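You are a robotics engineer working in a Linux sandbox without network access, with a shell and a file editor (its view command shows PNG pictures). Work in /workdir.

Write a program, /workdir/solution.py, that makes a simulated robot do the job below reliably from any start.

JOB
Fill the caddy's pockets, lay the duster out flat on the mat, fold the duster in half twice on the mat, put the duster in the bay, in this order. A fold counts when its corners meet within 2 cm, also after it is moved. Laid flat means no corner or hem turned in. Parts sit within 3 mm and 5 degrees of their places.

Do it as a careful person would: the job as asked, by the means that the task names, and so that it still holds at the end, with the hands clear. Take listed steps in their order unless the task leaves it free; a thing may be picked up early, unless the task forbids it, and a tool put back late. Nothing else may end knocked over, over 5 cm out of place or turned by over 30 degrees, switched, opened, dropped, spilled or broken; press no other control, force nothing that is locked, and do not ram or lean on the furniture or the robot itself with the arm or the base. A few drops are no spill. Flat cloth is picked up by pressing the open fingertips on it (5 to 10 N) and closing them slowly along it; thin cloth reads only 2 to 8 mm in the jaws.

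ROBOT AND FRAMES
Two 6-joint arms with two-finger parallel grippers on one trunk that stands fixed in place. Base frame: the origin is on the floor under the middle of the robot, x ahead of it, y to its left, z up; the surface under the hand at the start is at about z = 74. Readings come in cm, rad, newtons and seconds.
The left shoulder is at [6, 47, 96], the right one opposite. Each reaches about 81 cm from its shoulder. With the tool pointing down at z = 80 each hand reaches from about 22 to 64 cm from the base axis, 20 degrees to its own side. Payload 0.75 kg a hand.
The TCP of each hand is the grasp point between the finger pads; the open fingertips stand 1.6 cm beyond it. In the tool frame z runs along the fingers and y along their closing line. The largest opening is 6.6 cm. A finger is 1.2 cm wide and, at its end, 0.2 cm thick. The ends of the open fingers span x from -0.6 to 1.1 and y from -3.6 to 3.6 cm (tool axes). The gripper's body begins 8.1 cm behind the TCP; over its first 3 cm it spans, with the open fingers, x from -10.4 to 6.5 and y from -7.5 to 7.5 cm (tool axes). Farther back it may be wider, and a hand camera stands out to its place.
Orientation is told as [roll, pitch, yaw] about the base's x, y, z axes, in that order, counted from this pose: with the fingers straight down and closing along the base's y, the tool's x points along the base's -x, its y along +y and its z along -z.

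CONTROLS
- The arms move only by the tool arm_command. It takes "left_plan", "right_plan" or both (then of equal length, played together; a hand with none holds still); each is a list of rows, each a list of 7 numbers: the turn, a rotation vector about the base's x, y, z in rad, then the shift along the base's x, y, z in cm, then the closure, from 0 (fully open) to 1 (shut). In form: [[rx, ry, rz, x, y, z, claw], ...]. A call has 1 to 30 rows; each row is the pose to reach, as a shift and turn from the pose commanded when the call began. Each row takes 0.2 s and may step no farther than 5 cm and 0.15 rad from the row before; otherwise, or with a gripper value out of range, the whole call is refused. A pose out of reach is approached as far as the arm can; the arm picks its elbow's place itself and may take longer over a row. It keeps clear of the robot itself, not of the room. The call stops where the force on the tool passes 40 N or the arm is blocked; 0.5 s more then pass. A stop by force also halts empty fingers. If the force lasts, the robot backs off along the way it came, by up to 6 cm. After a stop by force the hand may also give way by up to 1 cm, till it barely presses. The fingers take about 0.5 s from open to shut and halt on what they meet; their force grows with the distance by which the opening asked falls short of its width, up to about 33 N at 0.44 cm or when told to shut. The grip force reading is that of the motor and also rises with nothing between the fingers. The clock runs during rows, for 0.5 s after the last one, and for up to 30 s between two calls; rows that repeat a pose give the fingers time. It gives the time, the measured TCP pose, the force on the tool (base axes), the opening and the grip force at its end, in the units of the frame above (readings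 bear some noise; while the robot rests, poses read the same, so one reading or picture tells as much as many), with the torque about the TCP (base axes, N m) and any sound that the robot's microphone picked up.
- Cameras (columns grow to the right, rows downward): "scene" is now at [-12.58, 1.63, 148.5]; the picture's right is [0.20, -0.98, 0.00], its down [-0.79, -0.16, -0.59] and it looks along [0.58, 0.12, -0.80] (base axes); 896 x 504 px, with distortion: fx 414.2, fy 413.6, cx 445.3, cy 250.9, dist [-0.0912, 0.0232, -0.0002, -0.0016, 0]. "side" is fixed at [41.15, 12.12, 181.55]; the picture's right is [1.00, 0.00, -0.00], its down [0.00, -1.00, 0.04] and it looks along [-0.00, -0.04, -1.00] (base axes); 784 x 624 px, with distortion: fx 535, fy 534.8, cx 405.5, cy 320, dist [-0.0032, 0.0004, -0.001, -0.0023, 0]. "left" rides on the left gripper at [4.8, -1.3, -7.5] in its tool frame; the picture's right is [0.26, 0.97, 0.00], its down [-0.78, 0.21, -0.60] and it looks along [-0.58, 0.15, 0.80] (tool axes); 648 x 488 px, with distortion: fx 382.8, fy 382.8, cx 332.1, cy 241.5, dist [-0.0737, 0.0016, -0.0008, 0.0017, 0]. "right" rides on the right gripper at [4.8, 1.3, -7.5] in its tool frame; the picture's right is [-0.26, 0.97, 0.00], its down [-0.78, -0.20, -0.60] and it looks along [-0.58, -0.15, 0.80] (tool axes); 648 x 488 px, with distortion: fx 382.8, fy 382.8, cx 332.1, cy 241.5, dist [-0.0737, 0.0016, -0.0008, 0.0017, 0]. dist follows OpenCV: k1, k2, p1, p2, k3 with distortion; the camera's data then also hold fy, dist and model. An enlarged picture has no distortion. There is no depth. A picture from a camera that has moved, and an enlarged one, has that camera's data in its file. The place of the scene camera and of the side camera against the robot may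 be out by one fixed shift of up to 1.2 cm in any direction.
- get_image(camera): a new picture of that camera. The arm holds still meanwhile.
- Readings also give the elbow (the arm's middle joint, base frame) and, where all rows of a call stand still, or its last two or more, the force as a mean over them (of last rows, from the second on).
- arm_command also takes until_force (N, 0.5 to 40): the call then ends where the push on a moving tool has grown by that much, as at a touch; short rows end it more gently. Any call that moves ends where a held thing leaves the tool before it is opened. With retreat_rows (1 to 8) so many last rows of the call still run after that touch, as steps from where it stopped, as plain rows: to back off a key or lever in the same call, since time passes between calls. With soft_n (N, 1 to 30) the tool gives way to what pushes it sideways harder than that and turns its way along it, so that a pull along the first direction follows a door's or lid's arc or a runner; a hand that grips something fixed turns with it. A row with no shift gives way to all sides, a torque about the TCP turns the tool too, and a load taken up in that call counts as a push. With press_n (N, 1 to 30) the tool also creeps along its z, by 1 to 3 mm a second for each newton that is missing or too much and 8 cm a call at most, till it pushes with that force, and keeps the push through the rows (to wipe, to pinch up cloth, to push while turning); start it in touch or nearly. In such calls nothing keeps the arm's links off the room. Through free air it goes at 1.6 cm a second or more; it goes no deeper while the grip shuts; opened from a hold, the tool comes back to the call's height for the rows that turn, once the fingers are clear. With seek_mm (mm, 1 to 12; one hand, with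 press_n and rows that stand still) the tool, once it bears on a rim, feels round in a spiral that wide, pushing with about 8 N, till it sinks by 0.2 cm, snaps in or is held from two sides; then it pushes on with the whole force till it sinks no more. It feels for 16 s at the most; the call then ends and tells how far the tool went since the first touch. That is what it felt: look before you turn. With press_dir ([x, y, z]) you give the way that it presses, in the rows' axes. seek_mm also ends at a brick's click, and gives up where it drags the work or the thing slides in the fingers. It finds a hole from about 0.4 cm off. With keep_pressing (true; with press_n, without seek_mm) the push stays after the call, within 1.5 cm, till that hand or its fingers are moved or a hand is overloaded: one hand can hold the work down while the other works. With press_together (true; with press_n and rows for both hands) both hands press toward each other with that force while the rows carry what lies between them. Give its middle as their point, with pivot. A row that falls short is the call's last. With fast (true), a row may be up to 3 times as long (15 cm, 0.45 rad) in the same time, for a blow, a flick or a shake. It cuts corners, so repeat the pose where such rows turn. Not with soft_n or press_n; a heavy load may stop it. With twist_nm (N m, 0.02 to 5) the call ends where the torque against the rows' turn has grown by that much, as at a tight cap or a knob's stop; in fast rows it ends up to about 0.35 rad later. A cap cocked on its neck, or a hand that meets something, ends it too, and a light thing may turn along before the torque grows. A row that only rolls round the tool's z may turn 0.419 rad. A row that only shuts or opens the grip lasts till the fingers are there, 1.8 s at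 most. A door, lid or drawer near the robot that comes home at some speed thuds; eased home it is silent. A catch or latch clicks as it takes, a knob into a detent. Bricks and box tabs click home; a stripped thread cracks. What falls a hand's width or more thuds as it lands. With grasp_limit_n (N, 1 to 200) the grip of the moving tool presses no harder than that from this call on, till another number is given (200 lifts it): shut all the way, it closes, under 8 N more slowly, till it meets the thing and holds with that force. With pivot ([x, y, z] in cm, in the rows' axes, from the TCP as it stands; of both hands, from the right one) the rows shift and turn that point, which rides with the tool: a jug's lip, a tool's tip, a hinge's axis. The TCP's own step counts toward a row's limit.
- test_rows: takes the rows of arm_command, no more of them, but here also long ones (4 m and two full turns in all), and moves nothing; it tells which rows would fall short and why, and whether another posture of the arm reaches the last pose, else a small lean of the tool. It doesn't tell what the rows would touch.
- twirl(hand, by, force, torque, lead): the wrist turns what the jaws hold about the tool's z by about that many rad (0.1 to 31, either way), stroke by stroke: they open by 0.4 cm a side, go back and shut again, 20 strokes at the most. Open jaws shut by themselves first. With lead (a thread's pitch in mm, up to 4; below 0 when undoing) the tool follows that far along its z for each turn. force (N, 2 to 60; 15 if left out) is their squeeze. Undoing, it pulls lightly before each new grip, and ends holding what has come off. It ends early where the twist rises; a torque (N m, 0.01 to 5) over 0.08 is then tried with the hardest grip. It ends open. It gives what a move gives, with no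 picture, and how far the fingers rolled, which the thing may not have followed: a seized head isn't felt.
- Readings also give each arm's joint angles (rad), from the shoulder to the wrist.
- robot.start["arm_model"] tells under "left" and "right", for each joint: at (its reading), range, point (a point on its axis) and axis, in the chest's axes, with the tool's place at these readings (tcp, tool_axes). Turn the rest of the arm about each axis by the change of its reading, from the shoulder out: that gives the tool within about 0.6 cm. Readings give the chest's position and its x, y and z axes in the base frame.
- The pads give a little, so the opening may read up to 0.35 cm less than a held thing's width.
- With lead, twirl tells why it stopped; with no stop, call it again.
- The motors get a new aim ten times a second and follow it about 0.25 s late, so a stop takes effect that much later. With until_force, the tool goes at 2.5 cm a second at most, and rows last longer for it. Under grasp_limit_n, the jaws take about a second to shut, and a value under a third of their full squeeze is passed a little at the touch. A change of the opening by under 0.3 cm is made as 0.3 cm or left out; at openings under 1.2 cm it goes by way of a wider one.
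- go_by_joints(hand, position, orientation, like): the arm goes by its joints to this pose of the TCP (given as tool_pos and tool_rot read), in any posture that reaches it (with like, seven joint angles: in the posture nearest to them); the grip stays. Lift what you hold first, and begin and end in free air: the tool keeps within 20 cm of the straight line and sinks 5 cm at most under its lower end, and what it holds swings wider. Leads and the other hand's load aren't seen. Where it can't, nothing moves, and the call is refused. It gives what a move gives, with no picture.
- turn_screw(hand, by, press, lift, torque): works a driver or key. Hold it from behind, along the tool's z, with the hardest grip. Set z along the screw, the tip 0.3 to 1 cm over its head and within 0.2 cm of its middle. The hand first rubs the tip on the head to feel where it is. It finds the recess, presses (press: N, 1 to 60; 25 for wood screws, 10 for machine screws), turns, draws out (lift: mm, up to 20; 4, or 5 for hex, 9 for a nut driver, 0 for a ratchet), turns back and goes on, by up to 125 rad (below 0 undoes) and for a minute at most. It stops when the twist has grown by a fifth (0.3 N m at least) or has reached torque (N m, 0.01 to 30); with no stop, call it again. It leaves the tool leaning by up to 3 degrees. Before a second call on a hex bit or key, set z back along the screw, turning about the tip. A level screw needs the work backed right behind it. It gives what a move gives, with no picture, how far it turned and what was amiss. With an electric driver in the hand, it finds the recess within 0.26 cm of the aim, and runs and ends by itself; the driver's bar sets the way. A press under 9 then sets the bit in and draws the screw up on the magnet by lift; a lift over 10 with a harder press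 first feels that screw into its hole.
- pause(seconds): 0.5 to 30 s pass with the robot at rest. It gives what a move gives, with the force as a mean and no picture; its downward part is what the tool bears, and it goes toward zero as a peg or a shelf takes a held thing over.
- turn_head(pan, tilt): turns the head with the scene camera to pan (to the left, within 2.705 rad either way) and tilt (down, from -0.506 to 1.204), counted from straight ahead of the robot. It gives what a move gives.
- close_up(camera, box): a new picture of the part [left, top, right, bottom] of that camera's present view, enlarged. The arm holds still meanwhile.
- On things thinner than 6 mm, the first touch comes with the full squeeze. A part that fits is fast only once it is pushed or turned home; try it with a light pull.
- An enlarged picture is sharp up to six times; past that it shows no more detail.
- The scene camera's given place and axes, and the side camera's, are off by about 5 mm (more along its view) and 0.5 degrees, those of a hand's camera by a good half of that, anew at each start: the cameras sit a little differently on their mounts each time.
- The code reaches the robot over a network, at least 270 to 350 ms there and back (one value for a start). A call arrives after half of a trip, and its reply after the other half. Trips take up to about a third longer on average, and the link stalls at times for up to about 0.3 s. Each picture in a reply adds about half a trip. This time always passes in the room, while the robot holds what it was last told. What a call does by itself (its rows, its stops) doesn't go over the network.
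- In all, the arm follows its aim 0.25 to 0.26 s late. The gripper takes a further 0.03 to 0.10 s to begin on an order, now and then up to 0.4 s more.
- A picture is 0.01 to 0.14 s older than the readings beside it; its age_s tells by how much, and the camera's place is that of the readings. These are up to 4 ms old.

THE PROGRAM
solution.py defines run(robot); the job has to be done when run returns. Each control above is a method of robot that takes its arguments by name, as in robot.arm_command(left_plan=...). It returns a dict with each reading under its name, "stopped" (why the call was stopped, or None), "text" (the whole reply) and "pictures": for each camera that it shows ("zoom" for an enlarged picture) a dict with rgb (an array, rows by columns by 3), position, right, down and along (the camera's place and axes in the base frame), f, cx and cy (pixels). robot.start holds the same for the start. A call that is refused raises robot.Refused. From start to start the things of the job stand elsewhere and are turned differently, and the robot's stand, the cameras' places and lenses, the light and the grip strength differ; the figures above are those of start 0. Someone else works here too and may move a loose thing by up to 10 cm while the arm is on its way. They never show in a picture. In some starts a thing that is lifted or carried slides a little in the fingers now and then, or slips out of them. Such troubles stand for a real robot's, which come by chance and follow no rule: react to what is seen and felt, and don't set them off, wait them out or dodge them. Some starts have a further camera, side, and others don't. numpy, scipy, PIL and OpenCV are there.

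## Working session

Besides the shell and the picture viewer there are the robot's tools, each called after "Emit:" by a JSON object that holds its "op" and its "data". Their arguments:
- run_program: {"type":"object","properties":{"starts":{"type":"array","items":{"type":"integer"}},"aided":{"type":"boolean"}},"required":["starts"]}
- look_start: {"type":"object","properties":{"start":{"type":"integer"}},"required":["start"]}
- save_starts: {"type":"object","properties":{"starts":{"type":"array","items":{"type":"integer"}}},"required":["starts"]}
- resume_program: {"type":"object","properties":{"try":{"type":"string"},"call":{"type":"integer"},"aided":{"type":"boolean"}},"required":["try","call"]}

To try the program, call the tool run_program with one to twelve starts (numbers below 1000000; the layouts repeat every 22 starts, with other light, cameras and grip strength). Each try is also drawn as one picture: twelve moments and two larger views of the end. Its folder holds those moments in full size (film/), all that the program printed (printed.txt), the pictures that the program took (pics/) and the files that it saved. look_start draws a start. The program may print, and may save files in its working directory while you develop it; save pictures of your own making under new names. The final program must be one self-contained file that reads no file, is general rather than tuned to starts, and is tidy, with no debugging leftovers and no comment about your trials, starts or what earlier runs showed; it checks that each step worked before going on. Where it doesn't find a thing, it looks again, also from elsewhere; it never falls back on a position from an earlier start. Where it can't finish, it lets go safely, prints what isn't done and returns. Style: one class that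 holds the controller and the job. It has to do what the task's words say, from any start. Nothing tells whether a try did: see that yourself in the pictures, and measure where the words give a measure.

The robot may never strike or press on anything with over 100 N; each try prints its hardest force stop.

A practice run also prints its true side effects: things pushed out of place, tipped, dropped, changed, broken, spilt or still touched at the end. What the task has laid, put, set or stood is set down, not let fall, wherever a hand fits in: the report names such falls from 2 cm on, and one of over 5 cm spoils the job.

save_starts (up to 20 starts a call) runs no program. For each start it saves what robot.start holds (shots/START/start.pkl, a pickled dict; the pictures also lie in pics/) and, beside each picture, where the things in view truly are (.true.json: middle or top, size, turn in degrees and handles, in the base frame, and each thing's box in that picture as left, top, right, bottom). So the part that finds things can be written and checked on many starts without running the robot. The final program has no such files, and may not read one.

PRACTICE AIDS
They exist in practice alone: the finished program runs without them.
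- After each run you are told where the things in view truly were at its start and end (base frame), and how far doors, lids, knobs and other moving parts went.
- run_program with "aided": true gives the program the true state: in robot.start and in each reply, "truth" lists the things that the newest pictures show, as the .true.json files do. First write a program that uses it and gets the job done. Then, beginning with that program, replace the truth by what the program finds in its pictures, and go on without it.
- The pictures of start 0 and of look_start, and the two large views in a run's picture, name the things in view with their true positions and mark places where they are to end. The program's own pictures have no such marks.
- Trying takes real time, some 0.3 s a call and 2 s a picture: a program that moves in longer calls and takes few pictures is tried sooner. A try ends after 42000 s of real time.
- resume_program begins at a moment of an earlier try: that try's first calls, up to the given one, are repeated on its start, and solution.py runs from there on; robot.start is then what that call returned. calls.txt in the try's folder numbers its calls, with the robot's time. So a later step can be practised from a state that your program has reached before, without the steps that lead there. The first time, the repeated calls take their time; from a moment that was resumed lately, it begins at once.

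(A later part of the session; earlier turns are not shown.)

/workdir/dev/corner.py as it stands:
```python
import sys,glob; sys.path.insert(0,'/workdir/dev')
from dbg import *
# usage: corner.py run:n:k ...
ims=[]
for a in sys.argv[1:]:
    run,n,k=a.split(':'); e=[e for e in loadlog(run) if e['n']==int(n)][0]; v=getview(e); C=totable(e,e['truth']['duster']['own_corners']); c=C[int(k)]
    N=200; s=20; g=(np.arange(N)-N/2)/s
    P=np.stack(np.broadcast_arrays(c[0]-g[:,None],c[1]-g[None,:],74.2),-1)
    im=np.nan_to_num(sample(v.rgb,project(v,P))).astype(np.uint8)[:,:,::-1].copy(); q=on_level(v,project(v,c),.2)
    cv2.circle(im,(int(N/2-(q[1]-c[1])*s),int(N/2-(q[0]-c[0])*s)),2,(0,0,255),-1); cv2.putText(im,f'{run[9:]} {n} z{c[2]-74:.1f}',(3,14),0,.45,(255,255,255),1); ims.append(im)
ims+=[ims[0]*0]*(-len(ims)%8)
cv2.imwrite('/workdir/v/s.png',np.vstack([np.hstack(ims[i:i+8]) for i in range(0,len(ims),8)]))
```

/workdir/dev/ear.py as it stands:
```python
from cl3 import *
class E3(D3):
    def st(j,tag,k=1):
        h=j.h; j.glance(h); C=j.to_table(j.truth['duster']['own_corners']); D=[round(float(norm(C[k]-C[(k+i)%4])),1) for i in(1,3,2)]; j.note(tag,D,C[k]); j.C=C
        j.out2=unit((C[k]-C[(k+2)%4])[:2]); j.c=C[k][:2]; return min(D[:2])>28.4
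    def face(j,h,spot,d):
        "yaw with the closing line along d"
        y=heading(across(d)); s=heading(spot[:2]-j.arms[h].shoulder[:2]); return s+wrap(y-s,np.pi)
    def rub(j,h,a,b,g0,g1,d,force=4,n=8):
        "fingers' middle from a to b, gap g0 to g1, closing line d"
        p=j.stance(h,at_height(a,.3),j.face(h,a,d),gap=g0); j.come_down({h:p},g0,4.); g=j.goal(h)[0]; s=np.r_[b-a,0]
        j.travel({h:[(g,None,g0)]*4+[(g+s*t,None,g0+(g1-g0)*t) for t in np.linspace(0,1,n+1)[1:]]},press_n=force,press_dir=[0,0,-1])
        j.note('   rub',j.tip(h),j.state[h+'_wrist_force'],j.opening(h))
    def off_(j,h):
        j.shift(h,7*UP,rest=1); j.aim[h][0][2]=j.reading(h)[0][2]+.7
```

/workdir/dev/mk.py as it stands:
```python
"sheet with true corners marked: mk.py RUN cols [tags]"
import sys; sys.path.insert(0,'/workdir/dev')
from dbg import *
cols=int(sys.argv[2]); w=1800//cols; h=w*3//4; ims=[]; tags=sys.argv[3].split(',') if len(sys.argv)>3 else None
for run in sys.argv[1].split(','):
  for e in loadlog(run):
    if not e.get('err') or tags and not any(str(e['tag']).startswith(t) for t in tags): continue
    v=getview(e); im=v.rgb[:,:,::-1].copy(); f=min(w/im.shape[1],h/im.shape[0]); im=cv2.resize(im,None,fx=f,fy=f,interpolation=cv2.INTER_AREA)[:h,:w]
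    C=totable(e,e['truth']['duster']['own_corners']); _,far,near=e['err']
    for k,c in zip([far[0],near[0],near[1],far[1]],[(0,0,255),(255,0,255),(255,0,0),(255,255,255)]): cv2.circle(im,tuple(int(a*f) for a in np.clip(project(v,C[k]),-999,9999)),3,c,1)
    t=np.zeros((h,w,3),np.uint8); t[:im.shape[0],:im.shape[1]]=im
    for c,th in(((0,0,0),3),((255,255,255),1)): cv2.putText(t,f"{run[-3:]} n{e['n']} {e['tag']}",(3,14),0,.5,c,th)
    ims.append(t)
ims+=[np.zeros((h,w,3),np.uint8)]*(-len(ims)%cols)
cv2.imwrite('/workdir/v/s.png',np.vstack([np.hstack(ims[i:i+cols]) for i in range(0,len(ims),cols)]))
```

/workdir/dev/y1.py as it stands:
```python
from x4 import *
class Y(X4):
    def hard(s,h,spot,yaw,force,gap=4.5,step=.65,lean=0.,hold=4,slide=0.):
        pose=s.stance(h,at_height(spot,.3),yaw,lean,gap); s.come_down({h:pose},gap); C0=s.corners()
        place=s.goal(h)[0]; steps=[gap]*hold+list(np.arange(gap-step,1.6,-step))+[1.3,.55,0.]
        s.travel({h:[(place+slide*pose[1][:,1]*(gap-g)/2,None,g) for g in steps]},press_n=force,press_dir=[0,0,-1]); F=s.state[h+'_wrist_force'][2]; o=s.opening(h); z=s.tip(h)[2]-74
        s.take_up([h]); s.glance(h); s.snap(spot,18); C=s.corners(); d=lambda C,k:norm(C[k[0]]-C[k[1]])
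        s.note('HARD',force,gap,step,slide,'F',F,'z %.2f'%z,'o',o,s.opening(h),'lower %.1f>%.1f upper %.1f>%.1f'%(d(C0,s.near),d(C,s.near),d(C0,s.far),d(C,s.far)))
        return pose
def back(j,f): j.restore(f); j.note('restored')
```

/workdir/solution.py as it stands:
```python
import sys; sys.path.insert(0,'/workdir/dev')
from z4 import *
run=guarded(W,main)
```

```bash
cd /workdir; grep -n "def " dev/cl.py dev/cl2.py dev/cl3.py dev/x?.py dev/y1.py dev/f_old.py dev/f_044.py dev/ear.py dev/corner.py | cut -c1-150 | grep -i -E "fold|flip|ear|edge|scoop|over|corner"
```

```text
dev/cl.py:15:    def pinch(s,spots,gap=3.0,press=1.1,clear=7.,pics=False,steps=None):
dev/cl2.py:44:def edge_spots(j,C,il,ir,side=1.8,deep=2.9):
dev/cl2.py:89:def fold1(j,C,cy,xe):
dev/cl2.py:98:def scoop(j,h,edge,inward,gap=4.5,outside=.8,roll=.07,press=.5,pics=False):
dev/cl2.py:109:def feather(j,h,xy,yaw,gap=6.,step=.4,over=.04,relax=.3):
dev/cl2.py:121:def mfold2(j,h,c,e,a,H=15.5):
dev/cl2.py:126:def straddle(j,h,xy,yaw,gap,z,clear=3.5):
dev/x1.py:9:    def corners(s): return s.to_table(s.truth['duster']['own_corners'])
dev/x1.py:35:    def fold_lengthwise(s,poses):
dev/x1.py:56:    def fold_across(s,shape):
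dev/x2.py:83:    def fold_lengthwise(s,poses):
dev/x2.py:97:    def fold_across(s,shape):
dev/x2.py:112:    def look_corner(s):
dev/x3.py:24:    def ear(s,q):
dev/x3.py:65:    def fold_across(s,shape):
dev/x3.py:86:    def spread_of(s): C=s.corners(); return norm(C[:,None]-C[None]).max()
dev/x4.py:42:    def ear(s,q):
dev/x4.py:100:    def fold_lengthwise(s,poses):
dev/x4.py:131:    def fold_across(s,shape):
dev/f_old.py:8:    def is_clear(self, place, axes, gap):
dev/f_old.py:50:    def come_down(self, poses, gap, clear=8.0):
dev/f_old.py:137:    def pinch_near(self, hand, duster, tip, yaw, lean, within):
dev/f_old.py:260:    def first_fold_pinches(self, shape):
dev/f_old.py:274:    def fold_lengthwise(self, poses):
dev/f_old.py:286:    def fold_across(self, shape):
dev/f_044.py:8:    def is_clear(self, place, axes, gap):
dev/f_044.py:58:    def come_down(self, poses, gap, clear=8.0):
dev/f_044.py:151:    def pinch_near(self, hand, duster, tip, yaw, lean, within):
dev/f_044.py:256:    def turn_out(self, duster, shape, corner):
dev/f_044.py:310:    def first_fold_pinches(self, shape):
dev/f_044.py:324:    def fold_lengthwise(self, poses):
dev/f_044.py:336:    def fold_across(self, shape):
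dev/f_044.py:365:    def fold_twice(self):
dev/f_044.py:384:    def scoop(self, shape):
dev/ear.py:3:    def st(j,tag,k=1):
dev/ear.py:6:    def face(j,h,spot,d):
dev/ear.py:9:    def rub(j,h,a,b,g0,g1,d,force=4,n=8):
dev/ear.py:14:    def off_(j,h):
```

```bash
cd /workdir; for r in 028 029 031 032 037 038; do d=$(ls -d runs/${r}_*); echo "=== $r"; cat $d/solution.py | cut -c1-260; grep -v LOOK $d/log.txt | cut -c1-220 | head -14; done; sed -n 60,135p dev/cl2.py | cut -c1-260
```

```text
=== 028
import sys; sys.path.insert(0,'/workdir/dev')
from cl3 import *
def body(j):
    j.restore('/workdir/runs/023_start11/s52.pkl'); j.state=j.robot.start; j.plan={}; j.log=[]
    d=j.see_duster(); C=j.dus(); c=C[1]; out=unit((c-C.mean(0))[:2])
    h=R_; yaw=heading(out)-np.pi/2
    j.tag='ear'
    p=j.stance(h,at_height(c[:2]-5.5*out,.3),yaw)
    j.move(h,p[0]+[1.5*out[0],1.5*out[1],7],p[1],4.5,rest=2); j.glance(h)
    j.pinch({h:p}); t=j.tip(h)
    j.carry({h:[(t,12.,yaw)]},rest=2); j.glance(h); j.scene(box(t,7,9.)); j.dus('up')
    # look with the left hand
    for yw,ln in((-np.pi/2+.5,1.0),(-np.pi/2-.1,.8)):
        R=tool_axes(yw,ln); P=at_height(t,7.)-R@(HAND_CAMERA*[1,1,1]+np.array([-.58,.15,.8])*27)
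        if reaches(j.arms[L],P,R): j.travel({L:[(np.r_[P[:2],100],R),(P,R)]},rest=2); j.glance(L)
        else: j.note('no reach',P)
    j.park(L); j.save('up.pkl')
    # shake
    o=np.r_[out,0]*4
    rows=[[0,0,0,*(o*s),1.] for s in (1,-1,1,-1,1,-1,0,0)]
    j.call('arm_command',right_plan=rows,fast=True); j.glance(h); j.scene(box(t,7,9.)); j.dus('shaken')
    j.carry({h:[(t[:2]-2*out,5.,yaw),(t,1.,yaw)]}); j.smooth_out([h],2.*out); j.see_duster(); j.log[-1]['tag']='ear'; j.dump()
run=guarded(D3,body)
[53|p1|t128|r2] duster  [[56.7, 6.5, 74.1], [54.6, -20.0, 74.1], [27.3, -22.6, 74.6], [27.3, 6.5, 74.1]] open 0.97 top 75.4
[58|p2|t139|r24]   at r e=[ 0.02 -0.04 -0.01] lean=-8 F=1.0
[61|p2|t150|r110]   up r [ 50.9  -16.34  74.68] o=0.19 g=32.8
[65|p4|t162|r207] duster up [[52.9, -11.4, 74.1], [54.4, -15.7, 85.4], [56.5, -17.4, 74.5], [39.5, -21.9, 74.1]] open 0.25 top 89.0
[65|p4|t162|r207] no reach [38.85 -2.72 79.48]
[72|p7|t176|r309] duster shaken [[51.7, -13.4, 74.1], [55.7, -17.2, 85.8], [58.0, -18.3, 75.0], [40.9, -23.1, 74.1]] open 0.24 top 89.4
[73|p7|t179|r323]    STOPPED stopped in row 5 (right hand): the force on the tool passed its limit at 72 N (the readings are from after the stop); the commanded pose is now the measured one
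[74|p7|t180|r335]   down r [ 51.66 -18.03  80.52] o=0.16
[75|p7|t181|r345]    STOPPED stopped in row 3 (right hand): the force on the tool passed its limit at 56 N (the readings are from after the stop); the commanded pose is now the measured one
=== 029
import sys; sys.path.insert(0,'/workdir/dev')
from cl3 import *
def body(j):
    j.restore('/workdir/runs/023_start11/s52.pkl'); j.state=j.robot.start; j.plan={}; j.log=[]
    d=j.see_duster(); C=j.dus(); c=C[1]; out=unit((c-C.mean(0))[:2])
    h=R_; yaw=heading(out)+np.pi/2
    j.tag='ear'
    p=j.stance(h,at_height(c[:2]-4.5*out,.3),yaw)
    j.move(h,p[0]+[4.5*out[0]+2*out[1]*-1,4.5*out[1]+2*out[0],7],p[1],4.5,rest=2); j.glance(h)
    j.pinch({h:p}); t=j.tip(h); j.glance(h)
    j.carry({h:[(t,6.,yaw)]},rest=2); j.glance(h); j.dus('up')
    for yw,ln in((-np.pi/2+.3,.8),):
        R=tool_axes(yw,ln); P=at_height(t,5.)-R@(HAND_CAMERA*[1,1,1]+np.array([-.58,.15,.8])*27)
    j.side(box(t,9,5.)) if 'side' in j.frame else 0
    o=np.r_[out,0]*2.5
    rows=[[0,0,0,*(o*s),1.] for s in (1,-1,1,-1,1,-1,0,0)]
    j.call('arm_command',right_plan=rows,fast=True); j.glance(h); j.dus('shaken')
    j.carry({h:[(t[:2]-1*out,4.,yaw),(t,1.,yaw)]}); j.smooth_out([h],2.5*out); j.see_duster(); j.log[-1]['tag']='ear'; j.dump(); j.dus()
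run=guarded(D3,body)
[53|p1|t128|r2] duster  [[56.7, 6.5, 74.1], [54.6, -20.0, 74.1], [27.3, -22.6, 74.6], [27.3, 6.5, 74.1]] open 0.97 top 75.4
[58|p2|t138|r23]   at r e=[-0.08 -0.27 -0.17] lean=-1 F=1.4
[60|p2|t144|r67]   up r [ 51.85 -17.25  74.8 ] o=0.19 g=32.9
[63|p4|t146|r82] duster up [[58.7, 3.7, 74.1], [49.9, -16.7, 75.2], [28.8, -24.2, 74.5], [29.3, 5.1, 74.1]] open 0.88 top 80.8
[66|p6|t149|r104] duster shaken [[59.7, 2.4, 74.1], [49.6, -17.0, 75.2], [29.7, -25.5, 74.5], [30.3, 3.9, 74.1]] open 0.86 top 80.9
[67|p6|t151|r114]   down r [ 51.68 -17.32  76.19] o=0.19
[72|p7|t160|r154] duster  [[59.6, 2.6, 74.1], [54.1, -20.2, 74.5], [29.7, -25.5, 74.5], [30.3, 3.9, 74.1]] open 0.94 top 76.0
=== 031
import sys; sys.path.insert(0,'/workdir/dev')
from cl3 import *
def body(j):
    j.restore('/workdir/runs/030_start11/hang.pkl'); j.state=j.robot.start; j.plan={}; j.log=[]; j.tag='ear'
    j.call('pause',seconds=.5)
    for h in SIDE: j.note(h,j.reading(h)[0]-j.aim[h][0])
    w=j.hand_span()+.8; c=j.work_centre(); way=np.array([1.,0]); end=c+(CLOTH/2-4.8)*way
    j.carry_apart([(end-27*way,w,29.)],rest=3)
    j.carry_apart([(end-b*way,w,z) for b,z in((25,24.5),(12,13))],rest=1)
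    dz={h:j.goal(h)[0][2]-j.pose(h)[0][2] for h in SIDE}; j.note(dz)
    lines=[j.hold_apart(end-b*way,w,z) for b,z in((3,3.5),(0,1.))]
    j.carry({h:[(l[h][0],l[h][1]+dz[h],*l[h][2:]) for l in lines] for h in SIDE})
    j.smooth_out(SIDE,2.6*way); j.see_duster(); C=j.dus(); c=C[1]; j.tag='ear'
    for yw,ln in((.5,.3),(2.2,.3),(-.8,.3)):
        R=tool_axes(yw,ln); P=c-R@(HAND_CAMERA+np.array([0,1.3,0])+np.array([-.58,-.15,.8])*17)
        if reaches(j.arms[R_],P,R) and j.is_clear(P,R,6.5):
            j.travel({R_:[(np.r_[P[:2],88],R),(P,R)]},rest=2); v=j.glance(R_); q=project(v,c); j.grab(R_,[int(x) for x in (q[0]-110,q[1]-80,q[0]+110,q[1]+80)]); j.shift(R_,6*UP)
        else: j.note('no reach',P)
    j.park(R_); j.save('flip.pkl')
run=guarded(D3,body)
[73|p0|t180|r8] left [ 2.68  0.09 -1.63]
[73|p0|t180|r8] right [ 5.07  0.19 -1.03]
[75|p0|t186|r51] {'left': np.float64(-0.39961970827442883), 'right': np.float64(0.7038317041391622)}
[77|p0|t190|r77]   down l [56.54  4.62 80.01] o=0.19 r [ 58.14 -22.08  75.03] o=0.22
[83|p1|t200|r131] duster  [[35.0, 2.0, 74.1], [39.6, -25.1, 75.7], [59.0, -24.5, 77.2], [56.8, 3.2, 74.3]] open 0.83 top 77.2
=== 032
import sys; sys.path.insert(0,'/workdir/dev')
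from ear import *
def body(j):
    j.restore('/workdir/runs/023_start11/s52.pkl'); j.state=j.robot.start; j.plan={}; j.log=[]; h=j.h=R_
    d=j.see_duster(); j.tag='ear'; C=j.dus(); c=j.c=C[1][:2]; o=unit((C[1]-C[3])[:2])
    j.rub(h,c+1.2*o,c+1.2*o,0.,0.,o,6,3); j.off_(h)
    if j.st('press hinge'): return
    c,o=j.c,j.out2
    j.rub(h,c-1.5*o,c-2.5*o,4.5,2.5,o,5); j.off_(h)
    if j.st('shear in 2'): return
    c,o=j.c,j.out2
    j.rub(h,c-1.0*o,c+1.0*o,0.,4.5,o,5); j.off_(h)
    if j.st('spread out'): return
    c,o=j.c,j.out2
    j.rub(h,c+.5*o,c+.5*o,0.,5.,across(o),5); j.off_(h)
    if j.st('spread along hinge'): return
    c,o=j.c,j.out2
    j.rub(h,c+.3*o,c+.3*o,3.0,0.,across(o),4); j.glance(h); j.travel({h:[(None,None,4.5)]},rows=5); j.off_(h)
    if j.st('pinch along hinge'): return
run=guarded(E3,body)
[53|p1|t128|r2] duster  [[56.7, 6.5, 74.1], [54.6, -20.0, 74.1], [27.3, -22.6, 74.6], [27.3, 6.5, 74.1]] open 0.97 top 75.4
[56|p1|t136|r18]   at r e=[ 0.08 -0.02 -0.03] lean=-1 F=1.2
[57|p1|t138|r32]    rub [ 56.91 -20.45  74.09] [-5.5, -3.5, 8.2] 0.0
[59|p2|t139|r42] press hinge [27.6, 26.8, 38.3] [ 55.75 -20.02  74.1 ]
[62|p2|t144|r53]   at r e=[-0.2  -0.22 -0.15] lean=-1 F=4.0
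[63|p2|t147|r76]    rub [ 54.87 -19.    74.09] [6.0, 2.3, 8.6] 2.34
[65|p3|t149|r86] shear in 2 [27.6, 26.8, 38.3] [ 55.85 -20.02  74.1 ]
[68|p3|t154|r102]   at r e=[-0.1   0.17 -0.06] lean=-1 F=1.8
[69|p3|t157|r123]    rub [ 56.21 -19.6   74.11] [-8.3, -3.8, 6.2] 4.45
[71|p4|t158|r132] spread out [27.9, 27.5, 39.3] [ 58.67 -22.29  74.1 ]
[74|p4|t165|r151]   at r e=[-0.04 -0.02 -0.09] lean=-1 F=1.9
[75|p4|t169|r175]    rub [ 59.48 -22.48  74.1 ] [-2.1, -1.2, 6.5] 4.99
[77|p5|t170|r183] spread along hinge [27.7, 26.9, 38.8] [ 60.56 -20.48  74.1 ]
[80|p5|t175|r198]   at r e=[-0.1  -0.04 -0.08] lean=13 F=2.6
=== 037
import sys; sys.path.insert(0,'/workdir/dev')
from ear import *
def body(j):
    j.restore('/workdir/runs/023_start11/s52.pkl'); j.state=j.robot.start; j.plan={}; j.log=[]; h=j.h=R_
    d=j.see_duster(); j.tag='ear'; C=j.dus(); c=C[1][:2]; o=unit((C[1]-C[3])[:2]); a=c-5.5*o; yaw=j.face(h,a,o)
    def st(t):
        j.glance(h); C=j.to_table(j.truth['duster']['own_corners']); tp=j.tip(h); j.note(t,'tipz %.1f'%(tp[2]-74),'out %.1f'%((C[1]-tp)[:2]@o),'z %.1f'%(C[1][2]-74),'dist %.1f'%norm(C[1]-tp))
    j.pinch({h:j.stance(h,at_height(a,.3),yaw)}); st('pinched')
    for s,z in((2.5,2.),(5,3.),(7.5,4.),(10,5.),(12.5,4.),(15,2.)):
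        j.carry({h:[(a-s*o,z,yaw)]},speed=8); st('drag')
    j.smooth_out([h],[0,0]); j.see_duster(); j.log[-1]['tag']='ear'; j.dus()
run=guarded(E3,body)
[53|p1|t128|r2] duster  [[56.7, 6.5, 74.1], [54.6, -20.0, 74.1], [27.3, -22.6, 74.6], [27.3, 6.5, 74.1]] open 0.97 top 75.4
[56|p1|t136|r22]   at r e=[-0.19 -0.23 -0.23] lean=-1 F=2.1
[58|p1|t143|r71]   up r [ 50.94 -16.49  74.66] o=0.19 g=33.4
[59|p2|t143|r75] pinched tipz 0.7 out 3.9 z 0.1 dist 4.1
[61|p3|t144|r89] drag tipz 1.8 out 4.6 z 0.1 dist 5.0
[63|p4|t146|r102] drag tipz 2.8 out 3.4 z 0.2 dist 4.4
[65|p5|t148|r115] drag tipz 3.9 out 2.1 z 0.1 dist 4.4
[67|p6|t149|r128] drag tipz 4.7 out 1.2 z 0.1 dist 4.8
[69|p7|t151|r141] drag tipz 4.7 out 3.6 z 0.1 dist 5.9
[71|p8|t153|r156] drag tipz 3.4 out 4.6 z 0.3 dist 5.7
[71|p8|t153|r156]   down r [40.73 -6.02 77.43] o=0.19
[75|p9|t164|r252] duster  [[58.4, 3.2, 74.4], [45.5, -10.1, 74.2], [29.9, -24.7, 74.1], [29.7, 4.2, 74.1]] open 0.59 top 78.0
=== 038
import sys; sys.path.insert(0,'/workdir/dev')
from ear import *
def body(j):
    j.restore('/workdir/runs/023_start11/s52.pkl'); j.state=j.robot.start; j.plan={}; j.log=[]; h=j.h=R_
    d=j.see_duster(); j.tag='ear'; C=j.dus(); c=C[1][:2]; o=unit((C[1]-C[3])[:2]); a=c-5.5*o; yaw=j.face(h,a,o)
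    def st(t):
        j.glance(h); j.side(box(a,12)); C=j.to_table(j.truth['duster']['own_corners']); tp=j.tip(h); j.note(t,'at %.1f'%((a-tp[:2])@o),'tipz %.1f'%(tp[2]-74),'out %.1f'%((C[1]-tp)[:2]@o),'z %.1f'%(C[1][2]-74),'dist %.1f'%norm(C[1]-tp))
    j.pinch({h:j.stance(h,at_height(a,.3),yaw)}); st('pinched')
    for s,z in((1.5,2.),(3,2.),(4.5,2.),(6,2.),(7.5,2.),(9,2.),(9,9.),(-5,9.),(-4,6.),(1,2.)):
        j.carry({h:[(a-s*o,z,yaw)]},speed=8); st('drag')
    j.smooth_out([h],2.*o); j.see_duster(); j.log[-1]['tag']='ear'; j.dus()
run=guarded(E3,body)
[53|p1|t128|r2] duster  [[56.7, 6.5, 74.1], [54.6, -20.0, 74.1], [27.3, -22.6, 74.6], [27.3, 6.5, 74.1]] open 0.97 top 75.4
[56|p1|t136|r22]   at r e=[-0.08 -0.17 -0.24] lean=-1 F=2.6
[58|p1|t148|r102]   up r [ 51.33 -16.41  74.86] o=0.19 g=33.4
[60|p3|t148|r111] pinched at -0.1 tipz 0.9 out 3.4 z 0.1 dist 3.7
[63|p5|t150|r127] drag at 1.4 tipz 1.5 out 3.4 z 0.1 dist 3.8
[66|p7|t152|r145] drag at 3.0 tipz 1.5 out 3.3 z 0.1 dist 3.8
[69|p9|t154|r164] drag at 4.5 tipz 1.5 out 3.2 z 0.1 dist 3.7
[72|p11|t155|r183] drag at 5.9 tipz 1.6 out 3.2 z 0.1 dist 3.8
[75|p13|t157|r201] drag at 7.5 tipz 1.6 out 3.1 z 0.1 dist 3.7
[78|p15|t159|r217] drag at 8.9 tipz 1.5 out 3.0 z 0.1 dist 3.7
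[81|p17|t162|r242] drag at 9.0 tipz 8.1 out 1.8 z 5.5 dist 3.6
[84|p19|t165|r274] drag at -4.9 tipz 9.7 out 2.2 z 7.0 dist 4.0
[87|p21|t167|r293] drag at -4.1 tipz 7.2 out 1.9 z 4.3 dist 3.9
[90|p23|t170|r316] drag at 0.9 tipz 3.1 out 2.0 z 0.9 dist 3.4
    o=j.opening(h); t1=j.tip(h); j.move(h,g0+slide+lift*UP,speed=8,rest=1); j.glance(h)
    j.note(f'{tag} F {F} z {t0[2]-74:.2f} at',t0[:2],'moved',(t1-t0)[:2],f'o {o} lifted o {j.opening(h)} g',j.state[h+'_grasp_force'],j.truth['duster']['own_corners'])
    if back:
        j.move(h,g0+slide,speed=8); j.travel({h:[(g0,None,gap)]},rows=2); j.shift(h,5*UP)
def soft(j,spots,gap=5.5,force=5,step=.45,least=0.,z=.3,roll=0.,slide=(0,0)):
    T={h:j.tp(h,xy,z,yaw,least) if not roll else j.hp(h,xy,z,yaw,0.,roll*across(toward(yaw))) for h,(xy,yaw) in spots.items()}; slide=np.r_[slide,0]
    j.travel({h:[(np.r_[j.goal(h)[0][:2],max(j.goal(h)[0][2],p[2]+7)],None),(p+6*UP,R,gap),(p+1.5*UP,R)] for h,(p,R) in T.items()},rest=1)
    j.touch(T,-.6); j.touch(T,0.)
    for h in T: j.note('  down',h[0],'err',j.pose(h)[0]-T[h][0],np.degrees(T[h][1].T@turn_of(j.pose(h)[1]@T[h][1].T)),'F',j.state[h+'_wrist_force'])
    gs=list(np.arange(gap-step,1.6,-step))+[1.3]
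    j.travel({h:[(None,None,gap)]*4+[(j.goal(h)[0]+slide*(gap-g)/gap,None,g) for g in gs]+[(j.goal(h)[0]+slide,None,.55),(None,None,0.)] for h in T},press_n=force,press_dir=[0,0,-1])
    j.show('  soft',*T); j.note('  tips',*[j.tip(h) for h in T]); return j.state['text']
def firm(j,*hs):
    g0={h:j.goal(h)[0] for h in hs}
    j.travel({h:[(g0[h]+2.2*UP,None)] for h in hs},speed=8,rest=1); j.show('  lift',*hs)
    for k in range(3):
        W=[h for h in hs if j.state[h+'_grasp_force']<12]
        if not W: break
        j.travel({h:[(g0[h]+.7*UP,None),(None,None),(None,None,1.3),(None,None,0.),(j.goal(h)[0],None)] for h in W},rest=1); j.show('  again',*W)
def level(j,pts):
    "go and make up for the sag"
    T={h:j.hp(h,*p) for h,p in pts.items()}
    j.travel({h:[t] for h,t in T.items()},speed=14,rest=2)
    return {h:T[h][0][2]-j.pose(h)[0][2] for h in T}
def lay_pass(j,w,xf,cy,H=24.2):
    j.go({h:[(j.tip(h),10,YY[h],.3),([xf-8,cy+SIDE[h]*w/2],H+4,YY[h],.3)] for h in SIDE})
    dz=level(j,{h:([xf+3.5,cy+SIDE[h]*w/2],H+3.,YY[h],.3) for h in SIDE}); j.show('up',L,R_); j.note('dz',dz)
    j.go({h:[([xf+x,cy+SIDE[h]*w/2],z+dz[h],YY[h],.3) for x,z in((-1,H-.5),(-H+1.5,3.),(-H-.5,1.))] for h in SIDE})
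    j.unnip((L,R_),press=.3,out={h:np.array([-2.6,0,0]) for h in SIDE}); j.away(L,R_)
def fold1(j,C,cy,xe):
    cen=C.mean(0)[:2]; Cl=C[np.argsort(-C[:,1])]
    ml,mr=Cl[:2,:2].mean(0),Cl[2:,:2].mean(0); e=unit(ml-mr); a=heading(e)
    soft(j,{L:(ml-2.2*e,wrap(a+np.pi)),R_:(mr+2.2*e,a)},gap=4.5,force=4,step=.7,least=.3); firm(j,L,R_); w=norm(ml-mr)-4.4+.8; cx=(ml+mr)[0]/2
    j.go({h:[([cx+x,cy+SIDE[h]*w/2],z,YY[h],.3) for x,z in ((0,5),(0,11))] for h in SIDE},speed=10)
    dz=level(j,{h:([xe+16,cy+SIDE[h]*w/2],15.5,YY[h],.3) for h in SIDE}); j.look('tent')
    j.go({h:[([xe+x,cy+SIDE[h]*w/2],z+dz[h],YY[h],.3) for x,z in((12,12),(2,3),(0,1))] for h in SIDE},speed=10)
    j.travel({h:[(j.goal(h)[0],None,2.),(j.goal(h)[0]+[-3,0,.5],None,3.),(j.goal(h)[0]+[-4,0,7.],None,3.)] for h in SIDE},speed=8)
    j.away(L,R_)
def scoop(j,h,edge,inward,gap=4.5,outside=.8,roll=.07,press=.5,pics=False):
    yaw=j.face(h,edge,heading(across(inward))); xy=edge+(gap/2-outside)*inward; slide=np.r_[inward*gap/2,0]
    p,R=j.hp(h,xy,.25,yaw,0.,roll*inward)
    j.travel({h:[(np.r_[j.goal(h)[0][:2],max(j.goal(h)[0][2],p[2]+6)],None),(p+6*UP,R,gap),(p+1.5*UP,R)]},rest=1)
    j.touch({h:(p,R)},-.6); j.touch({h:(p,R)},press); F=j.state[h+'_wrist_force'][2]; g0=j.goal(h)[0]; t0=j.tip(h)
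    if pics: j.glance(h)
    gs=list(np.arange(gap-.75,1.7,-.75))+[1.4]; rows=[(g0+slide*(gap-g)/gap,None,g) for g in gs]+[(g0+slide,None,.55),(None,None,0.)]
    if pics: j.travel({h:rows[:2]}); j.glance(h); rows=rows[2:]
    j.travel({h:rows}); j.note(f'  scoop F {F} z {t0[2]-74:.2f} at',t0[:2],'moved',(j.tip(h)-t0)[:2],'o',j.opening(h)); firm(j,h)
    if pics: j.glance(h)
    return yaw
def feather(j,h,xy,yaw,gap=6.,step=.4,over=.04,relax=.3):
    p,R=j.tp(h,xy,.15,yaw); T={h:(p,R)}
    j.travel({h:[(np.r_[j.goal(h)[0][:2],max(j.goal(h)[0][2],p[2]+7)],None),(p+6*UP,R,gap),(p+1.5*UP,R)]},rest=1)
    j.touch(T,-.7); j.touch(T,.5); zc=j.tip(h)[2]; F=j.state[h+'_wrist_force'][2]; log=[]
    for k in range(12):
        j.shift(h,relax*UP,speed=3); log.append((round(j.tip(h)[2]-zc,2),j.state[h+'_wrist_force'][2]))
        if j.tip(h)[2]>zc+.3: break
    for k in range(14):
        j.shift(h,-.15*UP,speed=3); log.append((round(j.tip(h)[2]-zc,2),j.state[h+'_wrist_force'][2]))
        if j.tip(h)[2]<zc+over: break
    j.note('  feather zc %.2f F'%(zc-74),F,' '.join('%.2f/%.1f'%l for l in log))
    j.travel({h:[(None,None,g) for g in list(np.arange(gap-step,1.6,-step))+[1.3,.55,0.]]}); j.show('  shut',h)
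def mfold2(j,h,c,e,a,H=15.5):
    j.go({h:[(c+y*e,z,a) for y,z in ((0,5),(0,11))]},speed=10); dz=level(j,{h:(c+3*e,H,a)})[h]; j.look('tent2'); j.show('up',h)
    j.go({h:[(c+y*e,z+dz,a) for y,z in((-1,12),(-10,3.5),(-12,1.2))]},speed=10); e3=np.r_[e,0]
    j.travel({h:[(j.goal(h)[0],None,2.5),(j.goal(h)[0]-3*e3+.5*UP,None,3.5),(j.goal(h)[0]-4*e3+7*UP,None)]},speed=8)
    j.away(h); C=j.look('fold2'); j.save(); return C
def straddle(j,h,xy,yaw,gap,z,clear=3.5):
    p,R=j.tp(h,xy,z,yaw); T={h:(p,R)}
    j.travel({h:[(None,None,gap),(j.goal(h)[0]+(74+clear-j.tip(h)[2])*UP,None),(p+(clear-z)*UP,R),(p+1.2*UP,R)]},speed=8,rest=1)
    j.touch(T,-.5); j.touch(T,0); j.note('  straddle',j.tip(h),j.state[h+'_wrist_force'])
    j.travel({h:[(None,None,g) for g in list(np.arange(gap-.6,1.6,-.6))+[1.3,.55,0.]]}); j.show('  shut',h)
```

```bash
cd /workdir; cat runs/053_start9/log.txt | cut -c1-220; grep -h -B1 -A3 -E "SCOOP" runs/052_start{0,1,10,8,9}/log.txt | grep -E "up|SCOOP|laid|TIDY|STOW|BACK" | cut -c1-160 | head -70; python3 dev/mk.py 053_start9 4 probe,low
```

```text
[1|p1|t468|r2] LOOK 1.01 at [1.58 0.83] [29.75 29.68 28.96 29.46] 0 [0.36 0.52 0.02 0.09] 0.41 0.03 true 1.0 top 0.7 [29.1, 29.3, 29.4, 29.7, 41.2, 41.9]
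[1|p1|t468|r2] FOLD1
[4|p1|t476|r18]   at l e=[-0.01  0.13 -0.08] lean=16 F=2.6 r e=[ 0.06  0.13 -0.01] lean=16 F=1.4
[6|p1|t482|r59]   up l [41.28  7.67 74.97] o=0.23 g=31.3 r [ 41.44 -17.55  75.13] o=0.21 g=32.2
[16|p2|t506|r206] LOOK 0.51 at [-2.4   2.59] [15.05 29.78 15.01 29.38] -3 [0.49 1.23 0.42 0.11] 1.13 0.03 true 0.51 top 1.8 [29.1, 0.4, 29.2, 0.9, 28.9, 29.4]
[16|p2|t506|r206] ERR fold1 [-0.8 -0.3 -0.1] [-0.3 -0.2 -0.1] top 1.8
[18|p3|t512|r220] low -1.5707963267948966 6.0 0.7999999999999998 [322.87 158.14] [44.4  24.43 79.62]
[23|p4|t526|r248]   at r e=[-0.17 -0.12 -0.17] lean=-1 F=2.0
[25|p4|t538|r352]   up r [30.45 -3.86 75.01] o=0.21 g=32.1
[29|p4|t545|r392]   at r e=[ 0.04  0.1  -0.08] lean=-1 F=1.6
[31|p4|t550|r430]   up r [37.15 -3.47 75.51] o=0.29 g=31.7
[33|p5|t556|r473] ERR hang2 max 5.3 top 17.3 | inL [ 0.39 -1.8  -1.2 ] | inR [-2.71 -3.29 -3.2 ] | outR [-0.01 -3.8  -1.6 ]
[33|p5|t556|r473]      tip [36.71  8.59 89.16] o 0.29 top corner-tip [  3.63   3.61 -10.36]
[35|p5|t560|r500]   laid right [36.6  -3.56 82.96] [-0.    0.88 -0.48] 0.29
[36|p6|t560|r503] ERR touch2 max 5.4 top 10.7 | inL [ 0.1  0.4 -0.2] | inR [-5.   -1.38 -0.2 ] | outR [-0.6 -0.8  0. ]
[36|p6|t560|r503]      tip [36.6  -3.56 82.96] o 0.29 top corner-tip [ 4.71  6.46 -8.66]
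[38|p6|t563|r528]   laid right [ 37.02 -13.2   76.36] [ 0.    0.56 -0.83] 0.29
[39|p7|t563|r531] ERR down2 max 5.5 top 5.1 | inL [-0.1  0.5 -0.2] | inR [-5.01 -1.98 -0.5 ] | outR [-0.5 -0.9 -0.5]
[39|p7|t563|r531]      tip [ 37.02 -13.2   76.36] o 0.29 top corner-tip [ 4.87 11.09 -1.76]
[42|p8|t570|r555] LOOK 0.25 at [-3.28 -3.45] [14.02 15.89 13.35 15.66] 12 [0.51 0.59 0.66 0.74] 0.76 0.14 true 0.24 top 3.9 [5.6, 4.5, 1.3, 0.4, 1.6, 5.4]
[42|p8|t570|r555] ERR fold2 max 5.6 top 3.9 | inL [ 0.   0.4 -0.2] | inR [-4.91 -2.18 -0.4 ] | outR [-0.5 -1.1 -0.4]
[44|p9|t576|r567] low -1.5707963267948966 6.0 0.7999999999999998 [320.95 159.85] [40.22 12.61 79.67]
[47|p11|t580|r575] low -2.2 6.0 0.7999999999999998 [330.9  173.68] [48.13 10.86 79.11]
[50|p13|t584|r584] low -1.5707963267948966 9.0 0.44999999999999996 [286.88 253.61] [40.49 16.67 82.88]
[55|p14|t597|r617]   at r e=[-0.19 -0.14 -0.07] lean=-1 F=1.6
[57|p15|t598|r631] ERR open max 5.6 top 2.6 | inL [ 0.   0.4 -0.2] | inR [-4.91 -2.38 -0.4 ] | outR [-0.4 -1.1 -0.4]
[57|p15|t598|r631]      tip [ 37.75 -15.83  74.13] o 4.45 top corner-tip [ 4.04 14.11  0.37]
[59|p16|t601|r656] ERR shut max 5.5 top 2.5 | inL [-0.2  0.6 -0.2] | inR [-4.51 -2.88 -0.3 ] | outR [-0.4 -1.  -0.3]
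[59|p16|t601|r656]      tip [ 37.66 -13.85  74.05] o 0.36 top corner-tip [ 3.14 13.24  0.35]
[60|p16|t604|r672]   up r [ 37.17 -14.2   75.37] o=0.21 g=31.6
[62|p17|t606|r697] ERR dragged max 5.6 top 7.2 | inL [-0.2  0.7 -0.2] | inR [-5.01 -2.18 -0.2 ] | outR [-0.6 -1.  -0.2]
[62|p17|t606|r697]      tip [ 44.44 -28.72  79.91] o 0.21 top corner-tip [ 4.5  11.88 -5.61]
[66|p17|t614|r763]   laid right [ 44.17 -56.97  75.82] [ 0.    0.57 -0.82] 0.21
[67|p18|t614|r767] ERR downbay max 4.8 top 4.1 | inL [-0.59  1.7   0.8 ] | inR [-2.99  3.31  1.9 ] | outR [-1.   0.1 -0.6]
[67|p18|t614|r767]      tip [ 44.17 -56.97  75.82] o 0.21 top corner-tip [ 6.67 12.33 -0.72]
[70|p19|t620|r788] ERR bay max 4.8 top 4.0 | inL [-0.59  1.7   0.8 ] | inR [-2.99  3.31  1.9 ] | outR [-1.   0.1 -0.6]
[73|p20|t625|r799]   hand [10.03 17.32 15.96 18.94] [2.03 0.1  1.84 1.14] 1.64 0.50 False [-0.63  2.79]
[495|p64|t1141|r4451]   up l [42.45 11.73 75.3 ] o=0.42 g=33.2
[495|p64|t1141|r4451] SCOOP left True
[498|p64|t1145|r4476]   laid left [42.65  5.58 75.36] [ 0.    0.24 -0.97] 0.4
[516|p68|t1184|r4610] SCOOP right False
[506|p61|t1152|r4561] SCOOP left False
[522|p65|t1185|r4663] SCOOP right False
[337|p49|t771|r2656]   up r [ 35.6  -16.82  75.14] o=0.36 g=25.9
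[337|p49|t771|r2656] SCOOP right True
[340|p49|t776|r2685]   laid right [ 35.88 -23.82  76.23] [ 0.01  0.56 -0.83] 0.36
[355|p53|t810|r2798]   up r [ 35.68 -23.04  75.52] o=0.32 g=26.0
[355|p53|t810|r2798] SCOOP right True
[360|p53|t820|r2864]   laid right [ 49.1  -61.73  75.76] [-0.    0.57 -0.82] 0.31
[373|p55|t856|r3065]   up r [ 50.26 -60.73  75.65] o=0.32 g=26.7
[373|p55|t856|r3065] SCOOP right True
[379|p55|t872|r3177]   laid right [ 40.51 -18.25  75.05] [ 0.    0.78 -0.63] 0.32
[392|p58|t900|r3257]   up r [ 42.43 -16.96  74.87] o=0.36 g=25.8
[392|p58|t900|r3257] SCOOP right True
[395|p58|t905|r3297]   laid right [ 42.26 -26.04  75.17] [ 0.    0.78 -0.63] 0.36
[405|p54|t943|r3536]   up r [35.15  5.89 74.71] o=0.42 g=33.1
[405|p54|t943|r3536] SCOOP right True
[408|p54|t948|r3570]   laid right [35.46 -3.11 76.72] [-0.    0.55 -0.83] 0.42
[423|p58|t980|r3670]   up r [39.66 -1.98 74.57] o=0.99 g=29.3
[423|p58|t980|r3670] SCOOP right True
[428|p58|t990|r3726]   laid right [ 55.21 -41.38  76.97] [ 0. -0. -1.] 0.99
[444|p60|t1022|r3832] SCOOP right False
[415|p57|t890|r3277]   up r [ 39.02 -11.23  75.26] o=0.42 g=32.2
[415|p57|t890|r3277] SCOOP right True
[418|p57|t895|r3325]   laid right [ 39.1  -20.14  75.53] [ 0.01  0.56 -0.83] 0.38
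[436|p61|t931|r3455] SCOOP right False
[608|p73|t1329|r5362]   up r [ 35.16 -11.85  75.35] o=1.03 g=28.4
[608|p73|t1329|r5362] SCOOP right True
[611|p73|t1333|r5381]   laid right [ 35.46 -19.22  76.02] [ 0.01  0.57 -0.82] 1.03
[625|p77|t1359|r5459]   up r [ 38.21 -17.5   75.12] o=0.94 g=29.3
[625|p77|t1359|r5459] SCOOP right True
[630|p77|t1369|r5517]   laid right [ 48.46 -56.85  75.62] [ 0.    0.39 -0.92] 0.97
[642|p79|t1391|r5601]   up r [ 49.13 -54.93  76.02] o=0.32 g=31.8
[642|p79|t1391|r5601] SCOOP right True
[648|p79|t1406|r5718]   laid right [ 40.71 -13.55  76.62] [ 0.01  0.56 -0.83] 0.29
[664|p82|t1440|r5848] SCOOP right False
[679|p86|t1469|r5979] SCOOP right False
```

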